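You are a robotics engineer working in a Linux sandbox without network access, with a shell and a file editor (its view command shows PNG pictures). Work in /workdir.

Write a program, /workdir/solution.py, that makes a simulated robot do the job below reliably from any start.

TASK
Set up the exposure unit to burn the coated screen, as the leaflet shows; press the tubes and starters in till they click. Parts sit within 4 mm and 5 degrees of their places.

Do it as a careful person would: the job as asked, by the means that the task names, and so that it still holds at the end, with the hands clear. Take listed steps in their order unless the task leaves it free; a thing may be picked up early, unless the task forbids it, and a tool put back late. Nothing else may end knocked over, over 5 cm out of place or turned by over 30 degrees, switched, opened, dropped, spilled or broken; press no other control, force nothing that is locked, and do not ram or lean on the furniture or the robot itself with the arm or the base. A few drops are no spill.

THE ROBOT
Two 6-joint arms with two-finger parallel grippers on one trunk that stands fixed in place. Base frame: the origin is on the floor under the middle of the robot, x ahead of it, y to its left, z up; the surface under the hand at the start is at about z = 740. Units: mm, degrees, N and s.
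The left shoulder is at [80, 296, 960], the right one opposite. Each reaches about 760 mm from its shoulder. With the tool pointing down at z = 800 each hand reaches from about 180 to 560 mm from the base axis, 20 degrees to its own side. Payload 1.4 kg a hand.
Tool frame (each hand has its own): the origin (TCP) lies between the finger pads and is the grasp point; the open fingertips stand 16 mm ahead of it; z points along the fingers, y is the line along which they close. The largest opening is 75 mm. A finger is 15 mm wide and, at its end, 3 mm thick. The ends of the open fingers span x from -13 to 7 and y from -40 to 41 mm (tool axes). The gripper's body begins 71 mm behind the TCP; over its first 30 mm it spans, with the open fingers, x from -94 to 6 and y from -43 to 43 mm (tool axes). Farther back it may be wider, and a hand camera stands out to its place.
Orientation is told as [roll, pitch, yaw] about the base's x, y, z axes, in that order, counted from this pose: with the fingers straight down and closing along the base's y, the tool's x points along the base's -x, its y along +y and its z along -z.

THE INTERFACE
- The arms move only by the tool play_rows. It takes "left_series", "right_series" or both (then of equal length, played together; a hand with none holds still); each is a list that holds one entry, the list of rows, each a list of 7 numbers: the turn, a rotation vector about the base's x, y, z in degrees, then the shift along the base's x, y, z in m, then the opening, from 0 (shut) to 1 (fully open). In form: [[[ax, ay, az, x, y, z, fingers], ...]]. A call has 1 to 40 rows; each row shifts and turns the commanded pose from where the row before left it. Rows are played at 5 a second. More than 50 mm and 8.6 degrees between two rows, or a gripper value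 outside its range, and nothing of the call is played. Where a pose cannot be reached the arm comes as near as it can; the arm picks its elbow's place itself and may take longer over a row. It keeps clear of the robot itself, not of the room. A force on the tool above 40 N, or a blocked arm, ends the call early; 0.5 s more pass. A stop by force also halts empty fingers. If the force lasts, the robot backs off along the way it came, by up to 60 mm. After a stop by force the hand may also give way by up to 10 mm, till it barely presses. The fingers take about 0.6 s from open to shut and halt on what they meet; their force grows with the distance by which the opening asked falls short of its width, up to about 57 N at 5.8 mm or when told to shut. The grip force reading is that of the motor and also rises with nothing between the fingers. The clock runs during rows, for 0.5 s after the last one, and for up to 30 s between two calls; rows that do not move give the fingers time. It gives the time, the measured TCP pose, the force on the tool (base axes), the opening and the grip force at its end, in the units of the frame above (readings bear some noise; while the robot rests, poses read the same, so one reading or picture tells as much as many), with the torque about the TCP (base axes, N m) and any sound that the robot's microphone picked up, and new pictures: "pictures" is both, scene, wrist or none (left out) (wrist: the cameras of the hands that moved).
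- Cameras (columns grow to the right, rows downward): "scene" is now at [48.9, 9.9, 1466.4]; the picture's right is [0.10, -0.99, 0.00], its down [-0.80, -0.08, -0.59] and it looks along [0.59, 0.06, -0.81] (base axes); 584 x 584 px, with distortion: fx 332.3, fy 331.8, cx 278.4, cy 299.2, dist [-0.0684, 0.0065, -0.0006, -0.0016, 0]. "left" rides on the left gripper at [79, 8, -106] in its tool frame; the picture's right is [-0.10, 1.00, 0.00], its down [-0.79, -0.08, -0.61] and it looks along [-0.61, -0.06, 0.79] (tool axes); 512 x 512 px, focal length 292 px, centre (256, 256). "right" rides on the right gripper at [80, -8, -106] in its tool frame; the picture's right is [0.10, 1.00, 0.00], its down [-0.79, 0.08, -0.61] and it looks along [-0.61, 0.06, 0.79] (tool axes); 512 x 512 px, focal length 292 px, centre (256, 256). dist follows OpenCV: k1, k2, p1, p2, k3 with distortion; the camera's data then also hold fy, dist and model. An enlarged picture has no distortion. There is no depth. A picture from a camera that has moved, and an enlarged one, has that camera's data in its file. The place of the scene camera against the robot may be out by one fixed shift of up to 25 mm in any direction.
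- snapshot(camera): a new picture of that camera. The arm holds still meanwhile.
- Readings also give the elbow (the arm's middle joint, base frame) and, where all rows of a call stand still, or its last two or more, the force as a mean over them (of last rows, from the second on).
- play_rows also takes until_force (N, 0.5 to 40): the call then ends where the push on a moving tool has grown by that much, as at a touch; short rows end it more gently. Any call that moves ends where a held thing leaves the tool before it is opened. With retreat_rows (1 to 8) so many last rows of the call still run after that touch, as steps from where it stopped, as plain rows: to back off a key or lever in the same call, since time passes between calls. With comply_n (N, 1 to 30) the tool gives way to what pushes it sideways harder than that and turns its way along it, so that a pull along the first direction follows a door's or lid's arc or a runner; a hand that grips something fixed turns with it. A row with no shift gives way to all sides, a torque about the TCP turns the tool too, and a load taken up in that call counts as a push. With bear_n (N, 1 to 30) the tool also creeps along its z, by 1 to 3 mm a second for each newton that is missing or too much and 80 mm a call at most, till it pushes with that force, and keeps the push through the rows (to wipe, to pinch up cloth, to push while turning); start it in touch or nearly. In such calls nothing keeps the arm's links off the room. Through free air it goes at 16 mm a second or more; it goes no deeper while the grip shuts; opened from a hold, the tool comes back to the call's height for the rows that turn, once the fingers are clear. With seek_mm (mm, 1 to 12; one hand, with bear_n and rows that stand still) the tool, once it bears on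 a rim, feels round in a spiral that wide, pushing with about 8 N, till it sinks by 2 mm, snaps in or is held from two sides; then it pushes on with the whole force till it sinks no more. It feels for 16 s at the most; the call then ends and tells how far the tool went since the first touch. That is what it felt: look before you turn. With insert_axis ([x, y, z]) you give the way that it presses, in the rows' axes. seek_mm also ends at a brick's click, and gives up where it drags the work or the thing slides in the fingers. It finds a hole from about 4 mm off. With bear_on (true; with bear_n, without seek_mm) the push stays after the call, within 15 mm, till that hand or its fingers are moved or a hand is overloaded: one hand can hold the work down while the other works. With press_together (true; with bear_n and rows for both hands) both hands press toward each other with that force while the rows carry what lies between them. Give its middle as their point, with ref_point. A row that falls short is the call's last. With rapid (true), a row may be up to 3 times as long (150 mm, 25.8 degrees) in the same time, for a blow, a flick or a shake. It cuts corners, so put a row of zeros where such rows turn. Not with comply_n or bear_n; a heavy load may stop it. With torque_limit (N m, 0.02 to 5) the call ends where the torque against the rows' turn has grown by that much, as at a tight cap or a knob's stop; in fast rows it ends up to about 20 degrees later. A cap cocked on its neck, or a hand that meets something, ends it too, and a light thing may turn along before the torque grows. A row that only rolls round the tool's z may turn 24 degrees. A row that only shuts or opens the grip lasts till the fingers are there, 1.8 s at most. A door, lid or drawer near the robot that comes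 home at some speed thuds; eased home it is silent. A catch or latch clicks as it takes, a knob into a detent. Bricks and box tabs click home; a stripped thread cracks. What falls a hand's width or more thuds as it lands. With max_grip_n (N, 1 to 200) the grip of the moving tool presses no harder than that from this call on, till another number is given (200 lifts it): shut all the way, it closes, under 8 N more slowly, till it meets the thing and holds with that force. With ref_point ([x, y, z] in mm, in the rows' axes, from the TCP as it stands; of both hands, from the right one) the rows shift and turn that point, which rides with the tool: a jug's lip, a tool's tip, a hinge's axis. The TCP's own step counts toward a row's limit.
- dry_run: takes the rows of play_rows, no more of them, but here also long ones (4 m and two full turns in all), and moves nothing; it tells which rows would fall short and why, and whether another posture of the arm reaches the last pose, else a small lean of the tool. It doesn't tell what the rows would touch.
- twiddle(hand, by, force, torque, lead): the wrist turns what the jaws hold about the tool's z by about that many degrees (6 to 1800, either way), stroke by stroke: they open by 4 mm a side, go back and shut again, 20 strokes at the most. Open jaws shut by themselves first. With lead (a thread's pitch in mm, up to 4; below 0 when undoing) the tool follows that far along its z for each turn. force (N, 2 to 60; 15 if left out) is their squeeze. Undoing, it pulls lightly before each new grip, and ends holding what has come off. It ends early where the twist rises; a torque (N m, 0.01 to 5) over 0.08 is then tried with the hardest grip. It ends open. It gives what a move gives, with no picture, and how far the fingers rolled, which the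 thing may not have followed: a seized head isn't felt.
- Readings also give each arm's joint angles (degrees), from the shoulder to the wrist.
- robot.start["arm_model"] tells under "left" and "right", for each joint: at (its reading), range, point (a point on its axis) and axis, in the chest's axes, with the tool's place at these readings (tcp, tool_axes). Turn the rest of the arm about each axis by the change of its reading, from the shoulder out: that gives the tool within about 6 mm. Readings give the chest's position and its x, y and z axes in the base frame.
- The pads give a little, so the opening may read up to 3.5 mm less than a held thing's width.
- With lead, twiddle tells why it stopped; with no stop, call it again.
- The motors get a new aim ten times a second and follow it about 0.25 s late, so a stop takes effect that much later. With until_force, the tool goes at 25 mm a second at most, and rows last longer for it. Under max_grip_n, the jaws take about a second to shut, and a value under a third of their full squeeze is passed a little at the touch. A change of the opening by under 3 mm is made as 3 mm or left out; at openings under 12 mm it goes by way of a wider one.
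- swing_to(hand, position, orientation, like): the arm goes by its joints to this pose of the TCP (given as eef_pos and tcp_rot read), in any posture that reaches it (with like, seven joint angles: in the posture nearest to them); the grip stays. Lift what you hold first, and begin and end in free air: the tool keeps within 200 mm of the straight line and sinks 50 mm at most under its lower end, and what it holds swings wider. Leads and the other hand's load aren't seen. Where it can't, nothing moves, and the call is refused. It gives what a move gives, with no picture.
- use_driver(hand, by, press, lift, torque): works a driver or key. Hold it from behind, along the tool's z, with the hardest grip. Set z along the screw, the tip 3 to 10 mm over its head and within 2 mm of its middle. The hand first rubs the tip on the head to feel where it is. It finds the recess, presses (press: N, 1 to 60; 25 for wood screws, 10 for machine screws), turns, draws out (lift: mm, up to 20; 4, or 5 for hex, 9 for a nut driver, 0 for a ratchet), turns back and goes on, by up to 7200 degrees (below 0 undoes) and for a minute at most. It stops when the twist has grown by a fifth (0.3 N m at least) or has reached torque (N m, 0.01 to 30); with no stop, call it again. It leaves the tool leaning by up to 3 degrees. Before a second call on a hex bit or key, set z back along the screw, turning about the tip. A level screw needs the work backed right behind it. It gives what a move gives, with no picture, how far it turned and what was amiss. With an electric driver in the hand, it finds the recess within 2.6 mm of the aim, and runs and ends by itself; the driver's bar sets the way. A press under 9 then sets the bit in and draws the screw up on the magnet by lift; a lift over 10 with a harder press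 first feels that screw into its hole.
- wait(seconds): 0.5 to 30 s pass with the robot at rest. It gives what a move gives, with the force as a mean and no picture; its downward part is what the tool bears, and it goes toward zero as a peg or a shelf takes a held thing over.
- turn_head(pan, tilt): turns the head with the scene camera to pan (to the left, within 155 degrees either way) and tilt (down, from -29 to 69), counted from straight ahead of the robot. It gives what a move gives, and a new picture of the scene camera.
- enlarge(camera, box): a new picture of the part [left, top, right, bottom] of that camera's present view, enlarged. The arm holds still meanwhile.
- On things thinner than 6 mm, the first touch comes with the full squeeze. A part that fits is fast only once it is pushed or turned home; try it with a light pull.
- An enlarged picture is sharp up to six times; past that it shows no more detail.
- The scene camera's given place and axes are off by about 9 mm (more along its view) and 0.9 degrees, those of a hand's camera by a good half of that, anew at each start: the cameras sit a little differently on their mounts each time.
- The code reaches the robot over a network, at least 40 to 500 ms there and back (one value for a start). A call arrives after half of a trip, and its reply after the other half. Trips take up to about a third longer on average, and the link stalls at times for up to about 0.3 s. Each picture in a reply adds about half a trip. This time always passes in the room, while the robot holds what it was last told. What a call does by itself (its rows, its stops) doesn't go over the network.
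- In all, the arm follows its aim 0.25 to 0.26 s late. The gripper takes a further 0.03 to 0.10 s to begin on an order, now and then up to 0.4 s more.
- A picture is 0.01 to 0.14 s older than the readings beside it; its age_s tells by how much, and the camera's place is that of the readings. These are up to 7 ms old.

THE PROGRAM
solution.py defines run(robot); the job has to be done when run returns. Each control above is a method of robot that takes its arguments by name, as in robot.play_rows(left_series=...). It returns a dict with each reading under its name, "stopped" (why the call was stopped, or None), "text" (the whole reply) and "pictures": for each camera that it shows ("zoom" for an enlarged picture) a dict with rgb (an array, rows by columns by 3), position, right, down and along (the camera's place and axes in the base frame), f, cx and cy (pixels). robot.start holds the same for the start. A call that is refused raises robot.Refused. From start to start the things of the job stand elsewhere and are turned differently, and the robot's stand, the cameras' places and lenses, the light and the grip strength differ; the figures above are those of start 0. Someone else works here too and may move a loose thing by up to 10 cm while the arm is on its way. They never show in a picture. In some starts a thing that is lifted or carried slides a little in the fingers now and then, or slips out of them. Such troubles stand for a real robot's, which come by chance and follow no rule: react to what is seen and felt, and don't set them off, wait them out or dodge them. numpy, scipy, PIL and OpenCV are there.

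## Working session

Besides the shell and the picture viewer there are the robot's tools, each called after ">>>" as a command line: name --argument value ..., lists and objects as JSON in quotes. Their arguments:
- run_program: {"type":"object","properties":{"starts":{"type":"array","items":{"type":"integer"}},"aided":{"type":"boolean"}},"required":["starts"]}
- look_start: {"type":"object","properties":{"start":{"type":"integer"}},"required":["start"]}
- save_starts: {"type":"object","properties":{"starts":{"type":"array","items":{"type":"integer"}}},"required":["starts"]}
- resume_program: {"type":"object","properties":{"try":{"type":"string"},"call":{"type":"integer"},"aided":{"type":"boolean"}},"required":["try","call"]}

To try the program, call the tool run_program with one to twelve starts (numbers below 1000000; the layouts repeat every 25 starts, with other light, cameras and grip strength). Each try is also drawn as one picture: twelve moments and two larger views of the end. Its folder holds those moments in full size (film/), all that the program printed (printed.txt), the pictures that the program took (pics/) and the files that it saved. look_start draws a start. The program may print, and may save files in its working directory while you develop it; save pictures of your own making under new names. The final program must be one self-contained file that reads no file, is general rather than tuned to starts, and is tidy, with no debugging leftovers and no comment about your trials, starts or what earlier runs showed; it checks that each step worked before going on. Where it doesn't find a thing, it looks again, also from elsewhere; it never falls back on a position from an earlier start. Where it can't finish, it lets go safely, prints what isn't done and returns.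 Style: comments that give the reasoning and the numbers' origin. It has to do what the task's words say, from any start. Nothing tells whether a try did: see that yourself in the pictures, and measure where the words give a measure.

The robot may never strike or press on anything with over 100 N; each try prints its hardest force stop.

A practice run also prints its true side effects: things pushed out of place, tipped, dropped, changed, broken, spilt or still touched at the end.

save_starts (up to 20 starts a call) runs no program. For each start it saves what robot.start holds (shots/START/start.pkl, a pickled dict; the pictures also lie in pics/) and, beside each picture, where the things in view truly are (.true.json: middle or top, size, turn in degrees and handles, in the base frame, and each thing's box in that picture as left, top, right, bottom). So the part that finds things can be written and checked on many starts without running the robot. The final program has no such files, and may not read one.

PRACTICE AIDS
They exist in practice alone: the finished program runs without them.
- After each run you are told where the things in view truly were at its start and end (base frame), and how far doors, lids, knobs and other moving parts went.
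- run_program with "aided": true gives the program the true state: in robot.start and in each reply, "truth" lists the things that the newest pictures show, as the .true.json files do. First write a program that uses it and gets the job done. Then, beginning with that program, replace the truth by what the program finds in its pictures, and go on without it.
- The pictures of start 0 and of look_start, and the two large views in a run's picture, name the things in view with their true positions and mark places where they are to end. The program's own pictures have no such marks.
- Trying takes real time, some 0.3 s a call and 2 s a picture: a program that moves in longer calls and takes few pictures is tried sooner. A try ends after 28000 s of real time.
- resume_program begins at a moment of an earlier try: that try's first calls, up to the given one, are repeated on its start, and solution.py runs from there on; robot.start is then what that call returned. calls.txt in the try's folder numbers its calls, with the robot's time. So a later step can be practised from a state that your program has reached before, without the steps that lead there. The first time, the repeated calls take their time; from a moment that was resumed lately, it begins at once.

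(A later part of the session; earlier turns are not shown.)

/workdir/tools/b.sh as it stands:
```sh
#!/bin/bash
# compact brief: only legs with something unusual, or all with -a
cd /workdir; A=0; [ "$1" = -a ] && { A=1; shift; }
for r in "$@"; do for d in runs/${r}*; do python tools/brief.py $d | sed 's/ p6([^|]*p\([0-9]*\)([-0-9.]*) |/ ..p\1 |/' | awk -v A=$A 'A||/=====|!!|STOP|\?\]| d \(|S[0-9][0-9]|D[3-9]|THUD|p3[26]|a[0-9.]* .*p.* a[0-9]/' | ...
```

>>> run_program --starts '[52,53,54,55,56,57,58,34,36,37,63,39]'

```text
start 52: the program ran to its end; ended at 1016 s after 639 calls; force stops 0; side effects: none; picture: runs/038_start52/film.png
truly, at the start (base frame, mm): exposure case middle [492.0, 116.0, 772.0], turned 150.0 degrees; glass plate middle [621.0, 473.0, 764.0], turned 155.0 degrees; film positive middle [563.0, -170.0, 755.0], turned -90.0 degrees; coated screen middle [347.0, 504.0, 759.0], turned 102.0 degrees; pressure pad middle [682.0, -324.0, 770.0], turned 141.0 degrees; steel weight middle [419.0, 307.0, 767.0], turned -83.0 degrees; steel weight middle [295.0, 316.0, 767.0], turned -62.0 degrees; lamp tube middle [344.0, -178.0, 761.0], turned -90.0 degrees; lamp starter middle [465.0, -217.0, 759.0], turned 62.0 degrees; lamp tube middle [392.0, -179.0, 761.0], turned -90.0 degrees; lamp starter middle [403.0, -380.0, 759.0], turned 171.0 degrees; lamp tube middle [508.0, -315.0, 757.0], turned -118.0 degrees; lamp starter middle [423.0, -319.0, 759.0], turned -9.0 degrees; glass board middle [454.0, 438.0, 744.0], turned -89.0 degrees; lamp board middle [484.0, -244.0, 750.0], turned -90.0 degrees; folded teal t-shirt middle [505.0, -629.0, 792.0], turned -90.0 degrees
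truly, at the end (base frame, mm): exposure case middle [492.0, 116.0, 772.0], turned 150.0 degrees; glass plate middle [492.0, 115.0, 811.0], turned 150.0 degrees; film positive middle [487.0, 105.0, 806.0], turned 150.0 degrees; coated screen middle [494.0, 117.0, 811.0], turned -30.0 degrees; pressure pad middle [496.0, 117.0, 826.0], turned -30.0 degrees; steel weight middle [528.0, 98.0, 845.0], turned 137.0 degrees; steel weight middle [463.0, 135.0, 845.0], turned -53.0 degrees; lamp starter middle [402.0, 115.0, 770.0], turned -159.0 degrees; lamp starter middle [447.0, 193.0, 770.0], turned -99.0 degrees; lamp starter middle [424.0, 154.0, 770.0], turned -34.0 degrees
Trying again: something has slipped out of the left hand
The exposure unit is set up.

start 53: the program ran to its end; ended at 961 s after 651 calls; force stops 0; side effects: none; picture: runs/038_start53/film.png
truly, at the start (base frame, mm): exposure case middle [573.0, -12.0, 772.0], turned 97.0 degrees; glass plate middle [677.0, 404.0, 764.0], turned -161.0 degrees; film positive middle [627.0, -237.0, 755.0], turned 27.0 degrees; coated screen middle [411.0, 399.0, 759.0], turned 108.0 degrees; pressure pad middle [714.0, -438.0, 770.0], turned -96.0 degrees; steel weight middle [400.0, 259.0, 767.0], turned -124.0 degrees; lamp tube middle [485.0, -434.0, 757.0], turned -93.0 degrees; lamp starter middle [520.0, -380.0, 759.0], turned 110.0 degrees; lamp tube middle [405.0, -180.0, 756.0], turned 89.0 degrees; lamp starter middle [392.0, -381.0, 759.0], turned -88.0 degrees; lamp tube middle [475.0, -270.0, 761.0], turned -89.0 degrees; lamp starter middle [445.0, -511.0, 750.0], turned -158.0 degrees; lamp board middle [521.0, -334.0, 750.0], turned -89.0 degrees; folded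 teal t-shirt middle [555.0, -729.0, 792.0], turned -90.0 degrees; folded teal t-shirt middle [562.0, -723.0, 771.0], turned -89.0 degrees
truly, at the end (base frame, mm): exposure case middle [477.0, 11.0, 772.0], turned 123.0 degrees; glass plate middle [477.0, 11.0, 811.0], turned 123.0 degrees; film positive middle [467.0, 5.0, 806.0], turned 123.0 degrees; coated screen middle [478.0, 12.0, 811.0], turned 123.0 degrees; pressure pad middle [477.0, 13.0, 826.0], turned -57.0 degrees; steel weight middle [458.0, 44.0, 845.0], turned -109.0 degrees; steel weight middle [497.0, -18.0, 845.0], turned 127.0 degrees; lamp starter middle [472.0, 101.0, 770.0], turned 145.0 degrees; lamp starter middle [434.0, 76.0, 770.0], turned 136.0 degrees; lamp starter middle [396.0, 52.0, 770.0], turned -96.0 degrees
Trying again: something has slipped out of the right hand
Trying again: something has slipped out of the left hand
The exposure unit is set up.

start 54: the program ran to its end; ended at 870 s after 642 calls; force stops 0; side effects: none; picture: runs/038_start54/film.png
truly, at the start (base frame, mm): exposure case middle [361.0, 49.0, 772.0], turned -79.0 degrees; glass plate middle [568.0, 454.0, 764.0], turned 125.0 degrees; film positive middle [505.0, -212.0, 755.0], turned -93.0 degrees; coated screen middle [315.0, 484.0, 759.0], turned -120.0 degrees; pressure pad middle [565.0, -372.0, 772.0], turned -5.0 degrees; steel weight middle [465.0, 229.0, 758.0], turned 77.0 degrees; steel weight middle [334.0, 329.0, 767.0], turned 165.0 degrees; lamp tube middle [260.0, -380.0, 757.0], turned -49.0 degrees; lamp starter middle [385.0, -393.0, 759.0], turned 68.0 degrees; lamp tube middle [333.0, -211.0, 761.0], turned -93.0 degrees; lamp starter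 middle [463.0, -379.0, 759.0], turned 176.0 degrees; lamp tube middle [381.0, -214.0, 761.0], turned -93.0 degrees; lamp starter middle [443.0, -312.0, 759.0], turned 35.0 degrees; lamp board middle [422.0, -282.0, 750.0], turned -93.0 degrees; glass board middle [433.0, 418.0, 744.0], turned -91.0 degrees; folded teal t-shirt middle [455.0, -679.0, 792.0], turned -90.0 degrees
truly, at the end (base frame, mm): exposure case middle [361.0, 49.0, 772.0], turned -79.0 degrees; glass plate middle [362.0, 48.0, 811.0], turned -79.0 degrees; film positive middle [374.0, 49.0, 806.0], turned -78.0 degrees; coated screen middle [361.0, 48.0, 811.0], turned 101.0 degrees; pressure pad middle [362.0, 48.0, 826.0], turned 101.0 degrees; steel weight middle [368.0, 12.0, 845.0], turned -91.0 degrees; steel weight middle [355.0, 85.0, 845.0], turned 124.0 degrees; lamp tube middle [358.0, 73.0, 768.0], turned -79.0 degrees; lamp tube middle [313.0, 64.0, 768.0], turned -79.0 degrees
Trying again: something has slipped out of the right hand
Trying again: something has slipped out of the left hand
The exposure unit is set up.

start 55: the program ran to its end; ended at 707 s after 511 calls; force stops 0; side effects: none; picture: runs/038_start55/film.png
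truly, at the start (base frame, mm): exposure case middle [464.0, -52.0, 772.0], turned -175.0 degrees; glass plate middle [542.0, 324.0, 764.0], turned -88.0 degrees; film positive middle [544.0, -245.0, 755.0], turned -90.0 degrees; coated screen middle [366.0, 362.0, 759.0], turned -88.0 degrees; pressure pad middle [613.0, -445.0, 772.0], turned 145.0 degrees; steel weight middle [264.0, 245.0, 757.0], turned 84.0 degrees; steel weight middle [308.0, 178.0, 767.0], turned 36.0 degrees; lamp tube middle [325.0, -266.0, 761.0], turned -90.0 degrees; lamp starter middle [415.0, -294.0, 759.0], turned 87.0 degrees; lamp tube middle [373.0, -266.0, 761.0], turned -90.0 degrees; lamp starter middle [342.0, -460.0, 759.0], turned -61.0 degrees; lamp tube middle [446.0, -415.0, 757.0], turned -38.0 degrees; lamp starter middle [270.0, -362.0, 750.0], turned 165.0 degrees; lamp board middle [466.0, -331.0, 750.0], turned -90.0 degrees; glass board middle [467.0, 321.0, 744.0], turned -88.0 degrees
truly, at the end (base frame, mm): exposure case middle [464.0, -52.0, 772.0], turned -175.0 degrees; glass plate middle [465.0, -52.0, 811.0], turned -175.0 degrees; film positive middle [467.0, -64.0, 806.0], turned -175.0 degrees; coated screen middle [465.0, -50.0, 811.0], turned -175.0 degrees; pressure pad middle [465.0, -50.0, 826.0], turned -175.0 degrees; steel weight middle [429.0, -53.0, 845.0], turned -108.0 degrees; steel weight middle [503.0, -46.0, 845.0], turned -4.0 degrees; lamp starter middle [390.0, -105.0, 770.0], turned -151.0 degrees; lamp starter middle [382.0, -15.0, 770.0], turned 160.0 degrees; lamp starter middle [386.0, -60.0, 770.0], turned 42.0 degrees
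The exposure unit is set up.

start 56: the program ran to its end; ended at 940 s after 571 calls; force stops 0; side effects: none; picture: runs/038_start56/film.png
truly, at the start (base frame, mm): exposure case middle [491.0, -12.0, 772.0], turned -16.0 degrees; glass plate middle [584.0, 362.0, 764.0], turned -140.0 degrees; film positive middle [551.0, -278.0, 755.0], turned -89.0 degrees; coated screen middle [338.0, 356.0, 759.0], turned -6.0 degrees; pressure pad middle [619.0, -445.0, 772.0], turned -60.0 degrees; steel weight middle [405.0, 250.0, 767.0], turned -144.0 degrees; steel weight middle [341.0, 220.0, 767.0], turned 31.0 degrees; lamp tube middle [342.0, -389.0, 757.0], turned 177.0 degrees; lamp starter middle [519.0, -148.0, 750.0], turned 39.0 degrees; lamp tube middle [379.0, -290.0, 761.0], turned -89.0 degrees; lamp starter middle [278.0, -482.0, 750.0], turned 157.0 degrees; lamp tube middle [505.0, -484.0, 757.0], turned -105.0 degrees; lamp starter middle [452.0, -260.0, 759.0], turned -134.0 degrees; lamp board middle [473.0, -354.0, 750.0], turned -89.0 degrees; glass board middle [470.0, 335.0, 744.0], turned -90.0 degrees; folded teal t-shirt middle [505.0, -729.0, 792.0], turned -90.0 degrees
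truly, at the end (base frame, mm): exposure case middle [425.0, -16.0, 772.0], turned -9.0 degrees; glass plate middle [424.0, -16.0, 811.0], turned -8.0 degrees; film positive middle [425.0, -4.0, 806.0], turned -9.0 degrees; coated screen middle [424.0, -17.0, 811.0], turned -8.0 degrees; pressure pad middle [424.0, -16.0, 826.0], turned -8.0 degrees; steel weight middle [461.0, -20.0, 845.0], turned -150.0 degrees; steel weight middle [388.0, -11.0, 845.0], turned -11.0 degrees; lamp tube middle [395.0, -56.0, 768.0], turned 171.0 degrees; lamp starter middle [509.0, 18.0, 770.0], turned -68.0 degrees; lamp tube middle [401.0, -11.0, 768.0], turned 171.0 degrees; lamp tube middle [408.0, 33.0, 768.0], turned 171.0 degrees
The exposure unit is set up.

start 57: the program ran to its end; ended at 972 s after 654 calls; force stops 0; side effects: none; picture: runs/038_start57/film.png
truly, at the start (base frame, mm): exposure case middle [566.0, -89.0, 772.0], turned -21.0 degrees; glass plate middle [642.0, 299.0, 764.0], turned 174.0 degrees; film positive middle [634.0, -322.0, 755.0], turned -107.0 degrees; coated screen middle [415.0, 361.0, 759.0], turned -53.0 degrees; pressure pad middle [645.0, -485.0, 772.0], turned -25.0 degrees; steel weight middle [369.0, 197.0, 767.0], turned 5.0 degrees; steel weight middle [520.0, 149.0, 767.0], turned 64.0 degrees; lamp tube middle [393.0, -526.0, 757.0], turned 103.0 degrees; lamp starter middle [480.0, -537.0, 759.0], turned 6.0 degrees; lamp tube middle [426.0, -349.0, 761.0], turned -90.0 degrees; lamp starter middle [536.0, -435.0, 759.0], turned 17.0 degrees; lamp tube middle [474.0, -349.0, 761.0], turned -90.0 degrees; lamp starter middle [518.0, -571.0, 757.0], turned -90.0 degrees; lamp board middle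 [518.0, -415.0, 750.0], turned -90.0 degrees; glass board middle [504.0, 254.0, 744.0], turned -91.0 degrees
truly, at the end (base frame, mm): exposure case middle [457.0, -132.0, 772.0], turned -3.0 degrees; glass plate middle [456.0, -131.0, 811.0], turned -2.0 degrees; film positive middle [457.0, -118.0, 806.0], turned -2.0 degrees; coated screen middle [455.0, -132.0, 811.0], turned 178.0 degrees; pressure pad middle [455.0, -131.0, 826.0], turned -1.0 degrees; steel weight middle [419.0, -130.0, 845.0], turned -59.0 degrees; steel weight middle [492.0, -133.0, 845.0], turned 79.0 degrees; lamp tube middle [431.0, -175.0, 768.0], turned -2.0 degrees; lamp tube middle [435.0, -85.0, 768.0], turned -2.0 degrees
Trying again: the weight is not where it was
The exposure unit is set up.

start 58: the program ran to its end; ended at 853 s after 555 calls; force stops 0; side effects: none; picture: runs/038_start58/film.png
truly, at the start (base frame, mm): exposure case middle [416.0, 87.0, 772.0], turned -123.0 degrees; glass plate middle [525.0, 468.0, 764.0], turned 167.0 degrees; film positive middle [499.0, -160.0, 755.0], turned -90.0 degrees; coated screen middle [300.0, 560.0, 759.0], turned 43.0 degrees; pressure pad middle [552.0, -286.0, 772.0], turned -3.0 degrees; steel weight middle [265.0, 431.0, 767.0], turned 5.0 degrees; steel weight middle [298.0, 353.0, 767.0], turned -158.0 degrees; lamp tube middle [279.0, -170.0, 761.0], turned -90.0 degrees; lamp starter middle [452.0, -252.0, 759.0], turned 119.0 degrees; lamp tube middle [327.0, -239.0, 760.0], turned -90.0 degrees; lamp starter middle [321.0, -383.0, 759.0], turned -80.0 degrees; lamp tube middle [252.0, -260.0, 757.0], turned -89.0 degrees; lamp starter middle [426.0, -298.0, 759.0],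 turned 46.0 degrees; lamp board middle [420.0, -235.0, 750.0], turned -90.0 degrees; folded teal t-shirt middle [455.0, -629.0, 792.0], turned -90.0 degrees; folded teal t-shirt middle [462.0, -623.0, 771.0], turned -89.0 degrees
truly, at the end (base frame, mm): exposure case middle [416.0, 87.0, 772.0], turned -123.0 degrees; glass plate middle [418.0, 86.0, 811.0], turned -123.0 degrees; film positive middle [428.0, 80.0, 806.0], turned -123.0 degrees; coated screen middle [418.0, 87.0, 811.0], turned 57.0 degrees; pressure pad middle [419.0, 87.0, 826.0], turned 57.0 degrees; steel weight middle [439.0, 118.0, 845.0], turned 18.0 degrees; steel weight middle [399.0, 57.0, 845.0], turned -131.0 degrees; lamp starter middle [413.0, -4.0, 770.0], turned 124.0 degrees; lamp tube middle [392.0, 131.0, 768.0], turned -122.0 degrees; lamp starter middle [337.0, 45.0, 770.0], turned -45.0 degrees; lamp starter middle [375.0, 20.0, 770.0], turned 128.0 degrees
The exposure unit is set up.

start 34: the program ran to its end; ended at 953 s after 544 calls; force stops 0; side effects: none; picture: runs/038_start34/film.png
truly, at the start (base frame, mm): exposure case middle [476.0, 45.0, 772.0], turned 52.0 degrees; glass plate middle [615.0, 439.0, 764.0], turned -30.0 degrees; film positive middle [551.0, -195.0, 755.0], turned -89.0 degrees; coated screen middle [361.0, 528.0, 759.0], turned -150.0 degrees; pressure pad middle [669.0, -385.0, 770.0], turned 162.0 degrees; steel weight middle [411.0, 335.0, 767.0], turned -93.0 degrees; steel weight middle [313.0, 293.0, 767.0], turned 72.0 degrees; lamp tube middle [331.0, -210.0, 761.0], turned -89.0 degrees; lamp starter middle [354.0, -363.0, 759.0], turned 18.0 degrees; lamp tube middle [535.0, -347.0, 757.0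], turned 97.0 degrees; lamp starter middle [423.0, -337.0, 759.0], turned -11.0 degrees; lamp tube middle [427.0, -208.0, 761.0], turned -89.0 degrees; lamp starter middle [471.0, -317.0, 759.0], turned 69.0 degrees; lamp board middle [474.0, -272.0, 750.0], turned -89.0 degrees; folded teal t-shirt middle [505.0, -679.0, 792.0], turned -90.0 degrees; folded teal t-shirt middle [512.0, -673.0, 771.0], turned -89.0 degrees
truly, at the end (base frame, mm): exposure case middle [476.0, 45.0, 772.0], turned 52.0 degrees; glass plate middle [476.0, 46.0, 811.0], turned 52.0 degrees; film positive middle [466.0, 53.0, 806.0], turned 51.0 degrees; coated screen middle [477.0, 46.0, 811.0], turned 52.0 degrees; pressure pad middle [479.0, 46.0, 826.0], turned -128.0 degrees; steel weight middle [456.0, 16.0, 845.0], turned -131.0 degrees; steel weight middle [501.0, 75.0, 845.0], turned 166.0 degrees; lamp tube middle [460.0, 27.0, 768.0], turned -128.0 degrees; lamp starter middle [488.0, 135.0, 770.0], turned 88.0 degrees; lamp tube middle [425.0, 55.0, 768.0], turned -128.0 degrees; lamp tube middle [496.0, -1.0, 768.0], turned -128.0 degrees
The exposure unit is set up.

start 36: the program ran to its end; ended at 900 s after 560 calls; force stops 0; side effects: none; picture: runs/038_start36/film.png
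truly, at the start (base frame, mm): exposure case middle [627.0, -7.0, 772.0], turned -180.0 degrees; glass plate middle [652.0, 316.0, 764.0], turned -90.0 degrees; film positive middle [650.0, -243.0, 755.0], turned -96.0 degrees; coated screen middle [453.0, 454.0, 759.0], turned -76.0 degrees; pressure pad middle [651.0, -419.0, 772.0], turned -127.0 degrees; steel weight middle [487.0, 327.0, 767.0], turned -177.0 degrees; steel weight middle [421.0, 200.0, 767.0], turned -97.0 degrees; lamp tube middle [436.0, -247.0, 761.0], turned -90.0 degrees; lamp starter middle [443.0, -399.0, 759.0], turned 75.0 degrees; lamp tube middle [485.0, -208.0, 760.0], turned -83.0 degrees; lamp starter middle [393.0, -438.0, 755.0], turned 168.0 degrees; lamp tube middle [532.0, -246.0, 761.0], turned -90.0 degrees; lamp starter middle [480.0, -358.0, 759.0], turned 90.0 degrees; glass board middle [577.0, 317.0, 744.0], turned -90.0 degrees; lamp board middle [577.0, -311.0, 750.0], turned -90.0 degrees
truly, at the end (base frame, mm): exposure case middle [485.0, -25.0, 772.0], turned 179.0 degrees; glass plate middle [486.0, -27.0, 811.0], turned 179.0 degrees; film positive middle [717.0, -201.0, 755.0], turned -127.0 degrees; coated screen middle [453.0, 454.0, 759.0], turned -76.0 degrees; pressure pad middle [650.0, -419.0, 772.0], turned -127.0 degrees; steel weight middle [487.0, 327.0, 767.0], turned -177.0 degrees; steel weight middle [421.0, 200.0, 767.0], turned -97.0 degrees; lamp tube middle [510.0, 19.0, 768.0], turned 179.0 degrees; lamp starter middle [407.0, -70.0, 770.0], turned 82.0 degrees; lamp tube middle [509.0, -26.0, 768.0], turned 179.0 degrees; lamp starter middle [408.0, 20.0, 770.0], turned -10.0 degrees; lamp tube middle [509.0, -71.0, 768.0], turned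 179.0 degrees; lamp starter middle [407.0, -25.0, 770.0], turned 171.0 degrees
Trying again: the starter is not where it was
Trying again: the fingers missed the film
Trying again: the fingers missed the film
Trying again: there is no film that can be brought to its place
Trying again: there is no film that can be brought to its place
Trying again: there is no film that can be brought to its place
Trying again: there is no film that can be brought to its place
Trying again: there is no film that can be brought to its place
Trying again: there is no film that can be brought to its place
Giving up: it went wrong too often
Not put in: film, screen, pad, weight, weight

start 37: the program ran to its end; ended at 1311 s after 776 calls; force stops 0; side effects: none; picture: runs/038_start37/film.png
truly, at the start (base frame, mm): exposure case middle [582.0, 64.0, 772.0], turned 25.0 degrees; glass plate middle [729.0, 437.0, 764.0], turned -104.0 degrees; film positive middle [632.0, -171.0, 755.0], turned -159.0 degrees; coated screen middle [530.0, 483.0, 759.0], turned 95.0 degrees; pressure pad middle [755.0, -372.0, 771.0], turned -43.0 degrees; steel weight middle [500.0, 350.0, 767.0], turned -64.0 degrees; steel weight middle [416.0, 293.0, 767.0], turned 4.0 degrees; lamp tube middle [429.0, -220.0, 761.0], turned -90.0 degrees; lamp starter middle [615.0, -432.0, 759.0], turned 68.0 degrees; lamp tube middle [479.0, -259.0, 760.0], turned 84.0 degrees; lamp starter middle [413.0, -336.0, 759.0], turned 128.0 degrees; lamp tube middle [524.0, -431.0, 757.0], turned 75.0 degrees; lamp starter middle [457.0, -525.0, 750.0], turned -100.0 degrees; glass board middle [575.0, 417.0, 744.0], turned -94.0 degrees; lamp board middle [570.0, -285.0, 750.0],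 turned -90.0 degrees; folded teal t-shirt middle [605.0, -679.0, 792.0], turned -90.0 degrees
truly, at the end (base frame, mm): exposure case middle [528.0, 70.0, 772.0], turned 51.0 degrees; glass plate middle [528.0, 70.0, 811.0], turned 51.0 degrees; film positive middle [519.0, 79.0, 806.0], turned 52.0 degrees; coated screen middle [530.0, 68.0, 811.0], turned 51.0 degrees; pressure pad middle [528.0, 68.0, 826.0], turned 51.0 degrees; steel weight middle [504.0, 39.0, 845.0], turned 48.0 degrees; steel weight middle [552.0, 96.0, 845.0], turned 72.0 degrees; lamp tube middle [513.0, 52.0, 768.0], turned -129.0 degrees; lamp starter middle [542.0, 160.0, 770.0], turned 41.0 degrees; lamp tube middle [547.0, 24.0, 768.0], turned 51.0 degrees; lamp tube middle [478.0, 81.0, 768.0], turned 51.0 degrees
Trying again: the fingers missed the tube
Trying again: the fingers missed the tube
Trying again: the fingers missed the tube
Trying again: the fingers missed the tube
The exposure unit is set up.

start 63: the program ran to its end; ended at 979 s after 569 calls; force stops 0; side effects: none; picture: runs/038_start63/film.png
truly, at the start (base frame, mm): exposure case middle [457.0, 68.0, 772.0], turned 8.0 degrees; glass plate middle [660.0, 414.0, 764.0], turned 76.0 degrees; film positive middle [568.0, -237.0, 755.0], turned -85.0 degrees; coated screen middle [409.0, 502.0, 759.0], turned -105.0 degrees; pressure pad middle [692.0, -381.0, 771.0], turned -13.0 degrees; steel weight middle [449.0, 252.0, 767.0], turned 150.0 degrees; steel weight middle [383.0, 192.0, 757.0], turned 175.0 degrees; lamp tube middle [369.0, -250.0, 761.0], turned -89.0 degrees; lamp starter middle [477.0, -392.0, 759.0], turned 172.0 degrees; lamp tube middle [417.0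, -250.0, 761.0], turned -89.0 degrees; lamp starter middle [354.0, -421.0, 759.0], turned -120.0 degrees; lamp tube middle [465.0, -249.0, 761.0], turned -89.0 degrees; lamp starter middle [523.0, -401.0, 759.0], turned 66.0 degrees; glass board middle [522.0, 381.0, 744.0], turned -90.0 degrees; lamp board middle [511.0, -314.0, 750.0], turned -89.0 degrees; folded teal t-shirt middle [555.0, -679.0, 792.0], turned -90.0 degrees
truly, at the end (base frame, mm): exposure case middle [457.0, 68.0, 772.0], turned 8.0 degrees; glass plate middle [456.0, 68.0, 811.0], turned 8.0 degrees; film positive middle [454.0, 80.0, 806.0], turned 7.0 degrees; coated screen middle [456.0, 66.0, 811.0], turned -172.0 degrees; pressure pad middle [456.0, 67.0, 826.0], turned -172.0 degrees; steel weight middle [420.0, 61.0, 845.0], turned 159.0 degrees; steel weight middle [493.0, 73.0, 845.0], turned -74.0 degrees; lamp tube middle [427.0, 110.0, 768.0], turned -172.0 degrees; lamp starter middle [534.0, 79.0, 770.0], turned 1.0 degrees; lamp tube middle [433.0, 66.0, 768.0], turned -172.0 degrees; lamp starter middle [540.0, 35.0, 770.0], turned -100.0 degrees; lamp tube middle [439.0, 21.0, 768.0], turned -172.0 degrees; lamp starter middle [528.0, 124.0, 770.0], turned -36.0 degrees
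The exposure unit is set up.

start 39: the program ran to its end; ended at 1068 s after 668 calls; force stops 0; side effects: none; picture: runs/038_start39/film.png
truly, at the start (base frame, mm): exposure case middle [532.0, 58.0, 772.0], turned -141.0 degrees; glass plate middle [639.0, 433.0, 764.0], turned 73.0 degrees; film positive middle [610.0, -200.0, 755.0], turned -99.0 degrees; coated screen middle [421.0, 506.0, 759.0], turned 162.0 degrees; pressure pad middle [676.0, -381.0, 772.0], turned 83.0 degrees; steel weight middle [446.0, 247.0, 767.0], turned -172.0 degrees; steel weight middle [354.0, 328.0, 767.0], turned -121.0 degrees; lamp tube middle [385.0, -241.0, 757.0], turned -157.0 degrees; lamp starter middle [341.0, -454.0, 750.0], turned -98.0 degrees; lamp tube middle [503.0, -421.0, 757.0], turned -93.0 degrees; lamp starter middle [506.0, -183.0, 759.0], turned 70.0 degrees; lamp tube middle [471.0, -221.0, 761.0], turned -90.0 degrees; lamp starter middle [382.0, -375.0, 759.0], turned -37.0 degrees; glass board middle [527.0, 389.0, 744.0], turned -93.0 degrees; lamp board middle [515.0, -286.0, 750.0], turned -90.0 degrees; folded teal t-shirt middle [555.0, -679.0, 792.0], turned -90.0 degrees
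truly, at the end (base frame, mm): exposure case middle [458.0, 99.0, 772.0], turned -165.0 degrees; glass plate middle [459.0, 98.0, 811.0], turned -165.0 degrees; film positive middle [463.0, 87.0, 806.0], turned -165.0 degrees; coated screen middle [459.0, 100.0, 811.0], turned -165.0 degrees; pressure pad middle [459.0, 99.0, 826.0], turned -166.0 degrees; steel weight middle [495.0, 108.0, 845.0], turned -158.0 degrees; steel weight middle [424.0, 89.0, 845.0], turned -53.0 degrees; lamp starter middle [394.0, 35.0, 770.0], turned -44.0 degrees; lamp starter middle [382.0, 79.0, 770.0], turned -41.0 degrees; lamp tube middle [470.0, 148.0, 768.0], turned 15.0 degrees; lamp starter middle [371.0, 122.0, 770.0], turned 44.0 degrees
Trying again: something has slipped out of the right hand
The exposure unit is set up.
```

```bash
cd /workdir; W=200 tools/b.sh 038 | awk '!s[substr($0,index($0," "),45)]++' | cut -c1-200; grep -n ">> carry\|>> grip\|!! grip" runs/038_start36/log.txt | tail -8
```

```text
===== runs/038_start34
 [case] [glas] [film] [scre] [pad?] [pad] [tube] [star] [weig] S1 i i i i i i i i ?sta13 ?sta14 i i i i [star] S19 i
===== runs/038_start36
c63 d (left 3.5 T 40) case L18 | i
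c264 c (right 15.9 F 0) starter L47 a2.1 a5.5 a5.1 | ?sta49 i ?sta50 ?sta51 [star] S52 i
c379 c (right 16.6 F 5) starter L65 ?sta65 !!the starter is not where it was') EMPTY | i i ?sta67 ?sta68 [star] S69 i
c503 c (right 19.2 F 50) film L88 !!the fingers missed the film') EMPTY | i i
c524 c (right 19.0 F 50) film L93 !!the fingers missed the film') EMPTY | i i ?fil96 ?fil97 [film] S99 i !!there is no film that can be brought to its place') !!there is no film that can be brought to
===== runs/038_start37
c77 d (left 4.0 T 20) case L21 | i
c116 c (right 5.3 T 30) tube L24 m3.4 !!the fingers missed the tube') EMPTY | i i
c138 c (right 6.1 T 30) tube L28 !!the fingers missed the tube') EMPTY | i i
c158 c (right 5.9 T 30) tube L32 !!the fingers missed the tube') EMPTY | i i
c178 c (right 5.9 T 30) tube L36 !!the fingers missed the tube') EMPTY | i i
===== runs/038_start39
c62 d (left 2.5 T 10) case L18 | i
c548 c (right 10.1 T 40) pad L94 STOP(c560 the held thing left the tool; ) !!something has slipped out of the right hand') EMPTY | i i [pad] S98 i
===== runs/038_start52
c526 c (left 2.0 T 25) weight L95 STOP(c539 the held thing left the tool; ) !!something has slipped out of the left hand') EMPTY | i i [weig] S100 i ?wei101
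===== runs/038_start53
c63 d (left 3.0 T 20) case L18 | i
c410 c (right 3.3 T 20) film L69 STOP(c425 the held thing left the tool; ) !!something has slipped out of the right hand') EMPTY | i i [film] S74 i
c478 c (left 2.5 T 20) screen L82 STOP(c492 the held thing left the tool; ) !!something has slipped out of the left hand') EMPTY | i i [scre] S87 i
===== runs/038_start54
 [case] [glas] [film] [scre] [pad] [tube] [star] [weig] S1 i i i ?wei8 ?wei9 i i i i i i i i i [weig] S19 i
c165 c (right 2.9 T 10) tube L34 STOP(c177 the held thing left the tool; ) !!something has slipped out of the right hand') EMPTY | i i [tube] S38 i
c517 c (right 2.3 T 10) pad L93 a1.0 | D3.0
c545 c (left 0.9 T 5) weight L99 STOP(c559 the held thing left the tool; ) !!something has slipped out of the left hand') EMPTY | i i [weig] S104 i
===== runs/038_start55
===== runs/038_start56
c61 d (right 1.4 T 10) case L18 | i
===== runs/038_start57
c63 d (right 1.7 T 20) case L18 | i
c599 c (left 6.4 T 40) weight L107 ?wei107 !!the weight is not where it was') EMPTY | i i
===== runs/038_start58
===== runs/038_start63
1044:>> carry Leg(left 6.1 last=True lean 40) case c476 09:57:32
1045:>> grip Leg(left 6.1 last=True lean 40) c476 09:57:32
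1114:>> carry Leg(right 19.2 last=False lean 50) glass c503 09:58:17
1115:>> grip Leg(right 19.2 last=False lean 50) c503 09:58:17
1132:!! grip Trouble('the fingers missed the film') 
1161:>> carry Leg(right 19.0 last=False lean 50) glass c524 09:58:46
1162:>> grip Leg(right 19.0 last=False lean 50) c524 09:58:46
1178:!! grip Trouble('the fingers missed the film') 
```

```bash
cd /workdir && ls && wc -l src/*.py && sed -n 1105,1185p runs/038_start36/log.txt | cut -c1-220
```

```text
dev
pics
runs
shots
solution.py
src
start0
tools
v
     8 src/00_head.py
   125 src/10_geometry.py
    97 src/20_model.py
   130 src/30_shapes.py
    84 src/35_kinds.py
   224 src/40_vision.py
   110 src/50_finding.py
   270 src/60_robot.py
   238 src/70_world.py
   272 src/80_planning.py
   309 src/90_job.py
  1867 total
  look87 left case True sc [0.6] n 685 innov [ 0.5  2.4 -1.2  0.2  0.1  0. ] moved [ 0.2  0.1 -0.  -0.   0.  -0. ]
  look87 left glass True sc [0.75, 0.75] n 658 innov [ 1.2 -0.4  0.2 -0.1  0.1 -0.1] moved [ 0.7 -0.2  0.2 -0.1  0.1 -0. ]
       displacement 1.1
<< carry True
<< advance True
CHECKPOINT 503
>> advance 0 c503 09:58:16
>> overviews c503 09:58:16
<< overviews .
>> carry Leg(right 19.2 last=False lean 50) glass c503 09:58:17
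>> grip Leg(right 19.2 last=False lean 50) c503 09:58:17
    r c504 t807 at [ 298.2 -386.6 1206.6] lag [ 0.1 -0.5 -0.3] [-0.3  0.3 -0.3  0.3  0.4  0.2] sp60 F [0. 0. 0.] w 59.9
    l c505 t811 at [ 300.1  385.8 1204.5] lag [-1.7  0.2  1.9] [ 0.2 -0.1 -0.5  0.4 -0.   0.3] sp61 F [-1. -0. -4.] w 31.8
    r c506 t818 at [ 675.2 -311.7  808. ] lag [ 2.7  1.4 -2.3] [ 0.1  0.8 -0.9 -0.2  0.2  0.3] sp33 F [-2.  0.  1.] w 59.9
  look88 right film True sc [0.83] n 479 innov [ 0.9  0.8 -0.8 -0.  -0.2  0. ] moved [ 0.4  0.3 -0.3  0.  -0.1  0. ]
       displacement 0.7
    r c508 t819 at [ 689.3 -301.7  779.7] lag [ 1.5  2.8 -2.8] [ 0.3  0.9 -1.1  0.3 -0.1 -0.1] sp26 F [11. -1. -3.] w 59.9
       miss [-0.9  1.1 -0.3  0.1  0.5 -0.4]
  look89 right film True sc [0.77, 0.78] n 501 innov [ 0.1  0.1  0.4 -0.  -0.  -0.2] moved [-0.   0.   0.1 -0.  -0.  -0. ]
       displacement 0.6
    r c510 t820 at [ 692.1 -296.4  771.7] lag [ 1.3  0.9 -3.7] [ 0.1  1.2 -1.6  0.6  0.  -0.3] sp23 F [ 1. -1.  1.] w 59.9
       miss [-0.1 -2.  -0.9  0.2  0.2 -0.2]
    r c511 t821 at [ 694.4 -295.8  762.3] lag [ 1.2 -0.  -1.6] [ 0.   0.7 -1.   0.3 -0.1 -0.4] sp20 F [-3.  1.  1.] w 59.9
       miss [ 0.1 -1.   2.2 -0.1 -0.1 -0.3]
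    r c512 t822 at [ 695.3 -295.7  760.9] lag [ 2.2  0.  -2.6] [ 0.   1.2 -1.8  0.6  0.  -0.2] sp20 F [-4.  0.  1.] w 59.9
       miss [ 1.   0.1 -1.  -0.  -0.1  0.2]
    r c513 t826 at [ 699.  -295.7  763.7] lag [-1.5  0.  -5.4] [ 0.   1.  -1.3  1.2 -0.2 -0.1] sp19 F [ 1. -0.  1.] w 0.1
!! grip Trouble('the fingers missed the film') 
!! carry Trouble('the fingers missed the film') 
!! advance Trouble('the fingers missed the film') 
>> empty_hand c513 09:58:32
    r c514 t828 at [ 700.8 -295.8  764.1] lag [ 0.3  0.1 -3. ] [-0.   0.9 -1.2  0.6  0.1 -0.2] sp18 F [-2. -0.  1.] w 0.1
>> let_go . c514 09:58:33
    r c515 t829 at [ 700.4 -295.4  762.7] lag [ 0.7 -0.3 -1.6] [-0.   0.8 -1.4  0.9  0.  -0.2] sp19 F [-1. -1. -0.] w 60.1
    r c516 t830 at [ 693.7 -297.8  774.5] lag [ 2.1 -2.5  5.2] [-0.3  0.1 -1.3  1.   0.3  0.2] sp24 F [13. -2. -4.] w 60.1
       miss [-0.4 -2.5  7.7  0.  -0.4  0.2]
    r c517 t831 at [ 685.5 -305.3  804. ] lag [-0.4 -1.7  3. ] [-0.3 -0.1 -0.5  0.8  0.5  0.2] sp31 F [12. -2. -2.] w 60.1
       miss [-3.3 -1.7  5.2  0.1  0.   0.3]
<< let_go None
<< empty_hand None
>> inspect case c517 09:58:36
    r c518 t833 at [ 684.1 -305.2  802.4] lag [ 1.  -1.8  4.6] [-0.2 -0.1 -0.8  0.8  0.4  0.2] sp31 F [ 2. -0. -1.] w 75.0
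    r c519 t836 at [456.2 -85.7 880.1] lag [-1.1 -1.5  1.7] [-0.  -0.3 -0.1  0.6 -0.3  0.1] sp112 F [ 0. -1. -0.] w 75.0
  look90 right case True sc [0.64, 0.65] n 990 innov [0.1 0.8 0.2 0.3 0.1 0.1] moved [0. 0. 0. 0. 0. 0.]
<< inspect None
>> inspect film c520 09:58:40
    r c521 t840 at [ 609.7 -245.5  821.6] lag [ 2.4 -2.2 -1.3] [-0.3  0.5 -0.6  0.1  0.  -0.2] sp103 F [1. 0. 0.] w 75.0
  look91 right film True sc [0.18, 0.87] n 393 innov [ 26.5  18.8   0.1   0.1   0.1 -14. ] moved [ 26.   18.5   0.1   0.    0.1 -14. ]
<< inspect None
>> review c522 09:58:43
    r c523 t843 at [440.9 -77.3 907.2] lag [-0.2 -2.3  1.9] [-0.4 -0.1 -0.3  0.7  0.5  0.2] sp121 F [ 1.  1. -0.] w 75.0
  look92 right glass True sc [0.83] n 988 innov [ 1.1 -1.2  0.8  0.2  0.1  0.1] moved [ 0.4 -0.6  0.   0.1  0.   0.1]
<< review None
>> advance 1 c524 09:58:45
>> overviews c524 09:58:45
<< overviews .
>> carry Leg(right 19.0 last=False lean 50) glass c524 09:58:46
>> grip Leg(right 19.0 last=False lean 50) c524 09:58:46
    r c525 t846 at [438.1 -79.1 907.4] lag [ 2.6 -0.5  1.7] [-0.3  0.1 -0.4 -0.   0.3  0.1] sp121 F [-0. -0. -1.] w 60.1
    r c526 t850 at [ 685.8 -297.   807.5] lag [ 2.  -0.4 -1.4] [-0.2  0.7 -1.   0.3  0.5  0.1] sp42 F [-9.  1.  1.] w 60.1
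  look93 right film True sc [0.8] n 485 innov [ 1.   0.5 -0.8  0.2 -0.3  0.3] moved [ 0.6  0.3 -0.4  0.2 -0.2  0.2]
       displacement 1.0
    r c528 t851 at [ 697.7 -290.6  775.9] lag [ 4.3  0.8 -0. ] [-0.   0.9 -1.5 -0.   0.3 -0.3] sp33 F [-11.   1.   2.] w 60.1
       miss [ 2.5  1.3  1.7  0.1 -0.4 -0.3]
  look94 right film True sc [0.78, 0.78] n 472 innov [-0.1  3.   0.2  0.1 -0.2  0.4] moved [-0.3  0.7  0.2  0.1 -0.   0.1]
       displacement 1.4
    r c530 t853 at [ 704.5 -286.1  769.4] lag [ 3.3  0.8 -0.5] [ 0.1  0.9 -1.5  0.3  0.1 -0.2] sp29 F [-3.  0. -1.] w 60.1
       miss [-0.7 -0.1 -0.5 -0.2  0.2 -0. ]
    r c531 t854 at [ 708.  -285.8  763. ] lag [ 1.7  1.4 -1. ] [ 0.2  0.7 -1.1  0.3 -0.2 -0.2] sp26 F [-11.   0.   2.] w 60.1
       miss [-1.4  0.5 -0.5 -0.2  0.3 -0.1]
    r c532 t854 at [ 708.  -284.1  758.6] lag [ 2.3  0.9 -1.5] [ 0.2  0.9 -1.6  0.7 -0.4 -0.2] sp25 F [-5.  0.  1.] w 60.1
       miss [ 0.6 -0.5 -0.6 -0.2  0.1 -0.2]
    r c533 t858 at [ 709.9 -283.1  759. ] lag [ 0.4 -0.1 -1.9] [-0.   0.6 -0.9  0.5  0.  -0.3] sp24 F [ 1. -1.  0.] w 0.0
!! grip Trouble('the fingers missed the film') 
!! carry Trouble('the fingers missed the film') 
!! advance Trouble('the fingers missed the film') 
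>> empty_hand c533 09:58:57
    r c534 t860 at [ 711.5 -282.5  760.4] lag [ 0.6  0.4 -2.9] [ 0.1  0.7 -0.7  0.2 -0.4 -0.2] sp23 F [-1.  0.  1.] w 0.0
>> let_go . c534 09:58:58
    r c535 t862 at [ 711.7 -282.3  759.5] lag [ 0.4  0.2 -2. ] [ 0.1  0.4 -0.3 -0.  -0.3 -0.2] sp22 F [-2.  1.  0.] w 59.9
    r c536 t862 at [ 703.7 -283.4  771.1] lag [ 2.2 -1.   5.9] [-0.1 -0.2 -0.9  0.8 -0.1 -0. ] sp29 F [ 4. -0. -2.] w 59.9
```

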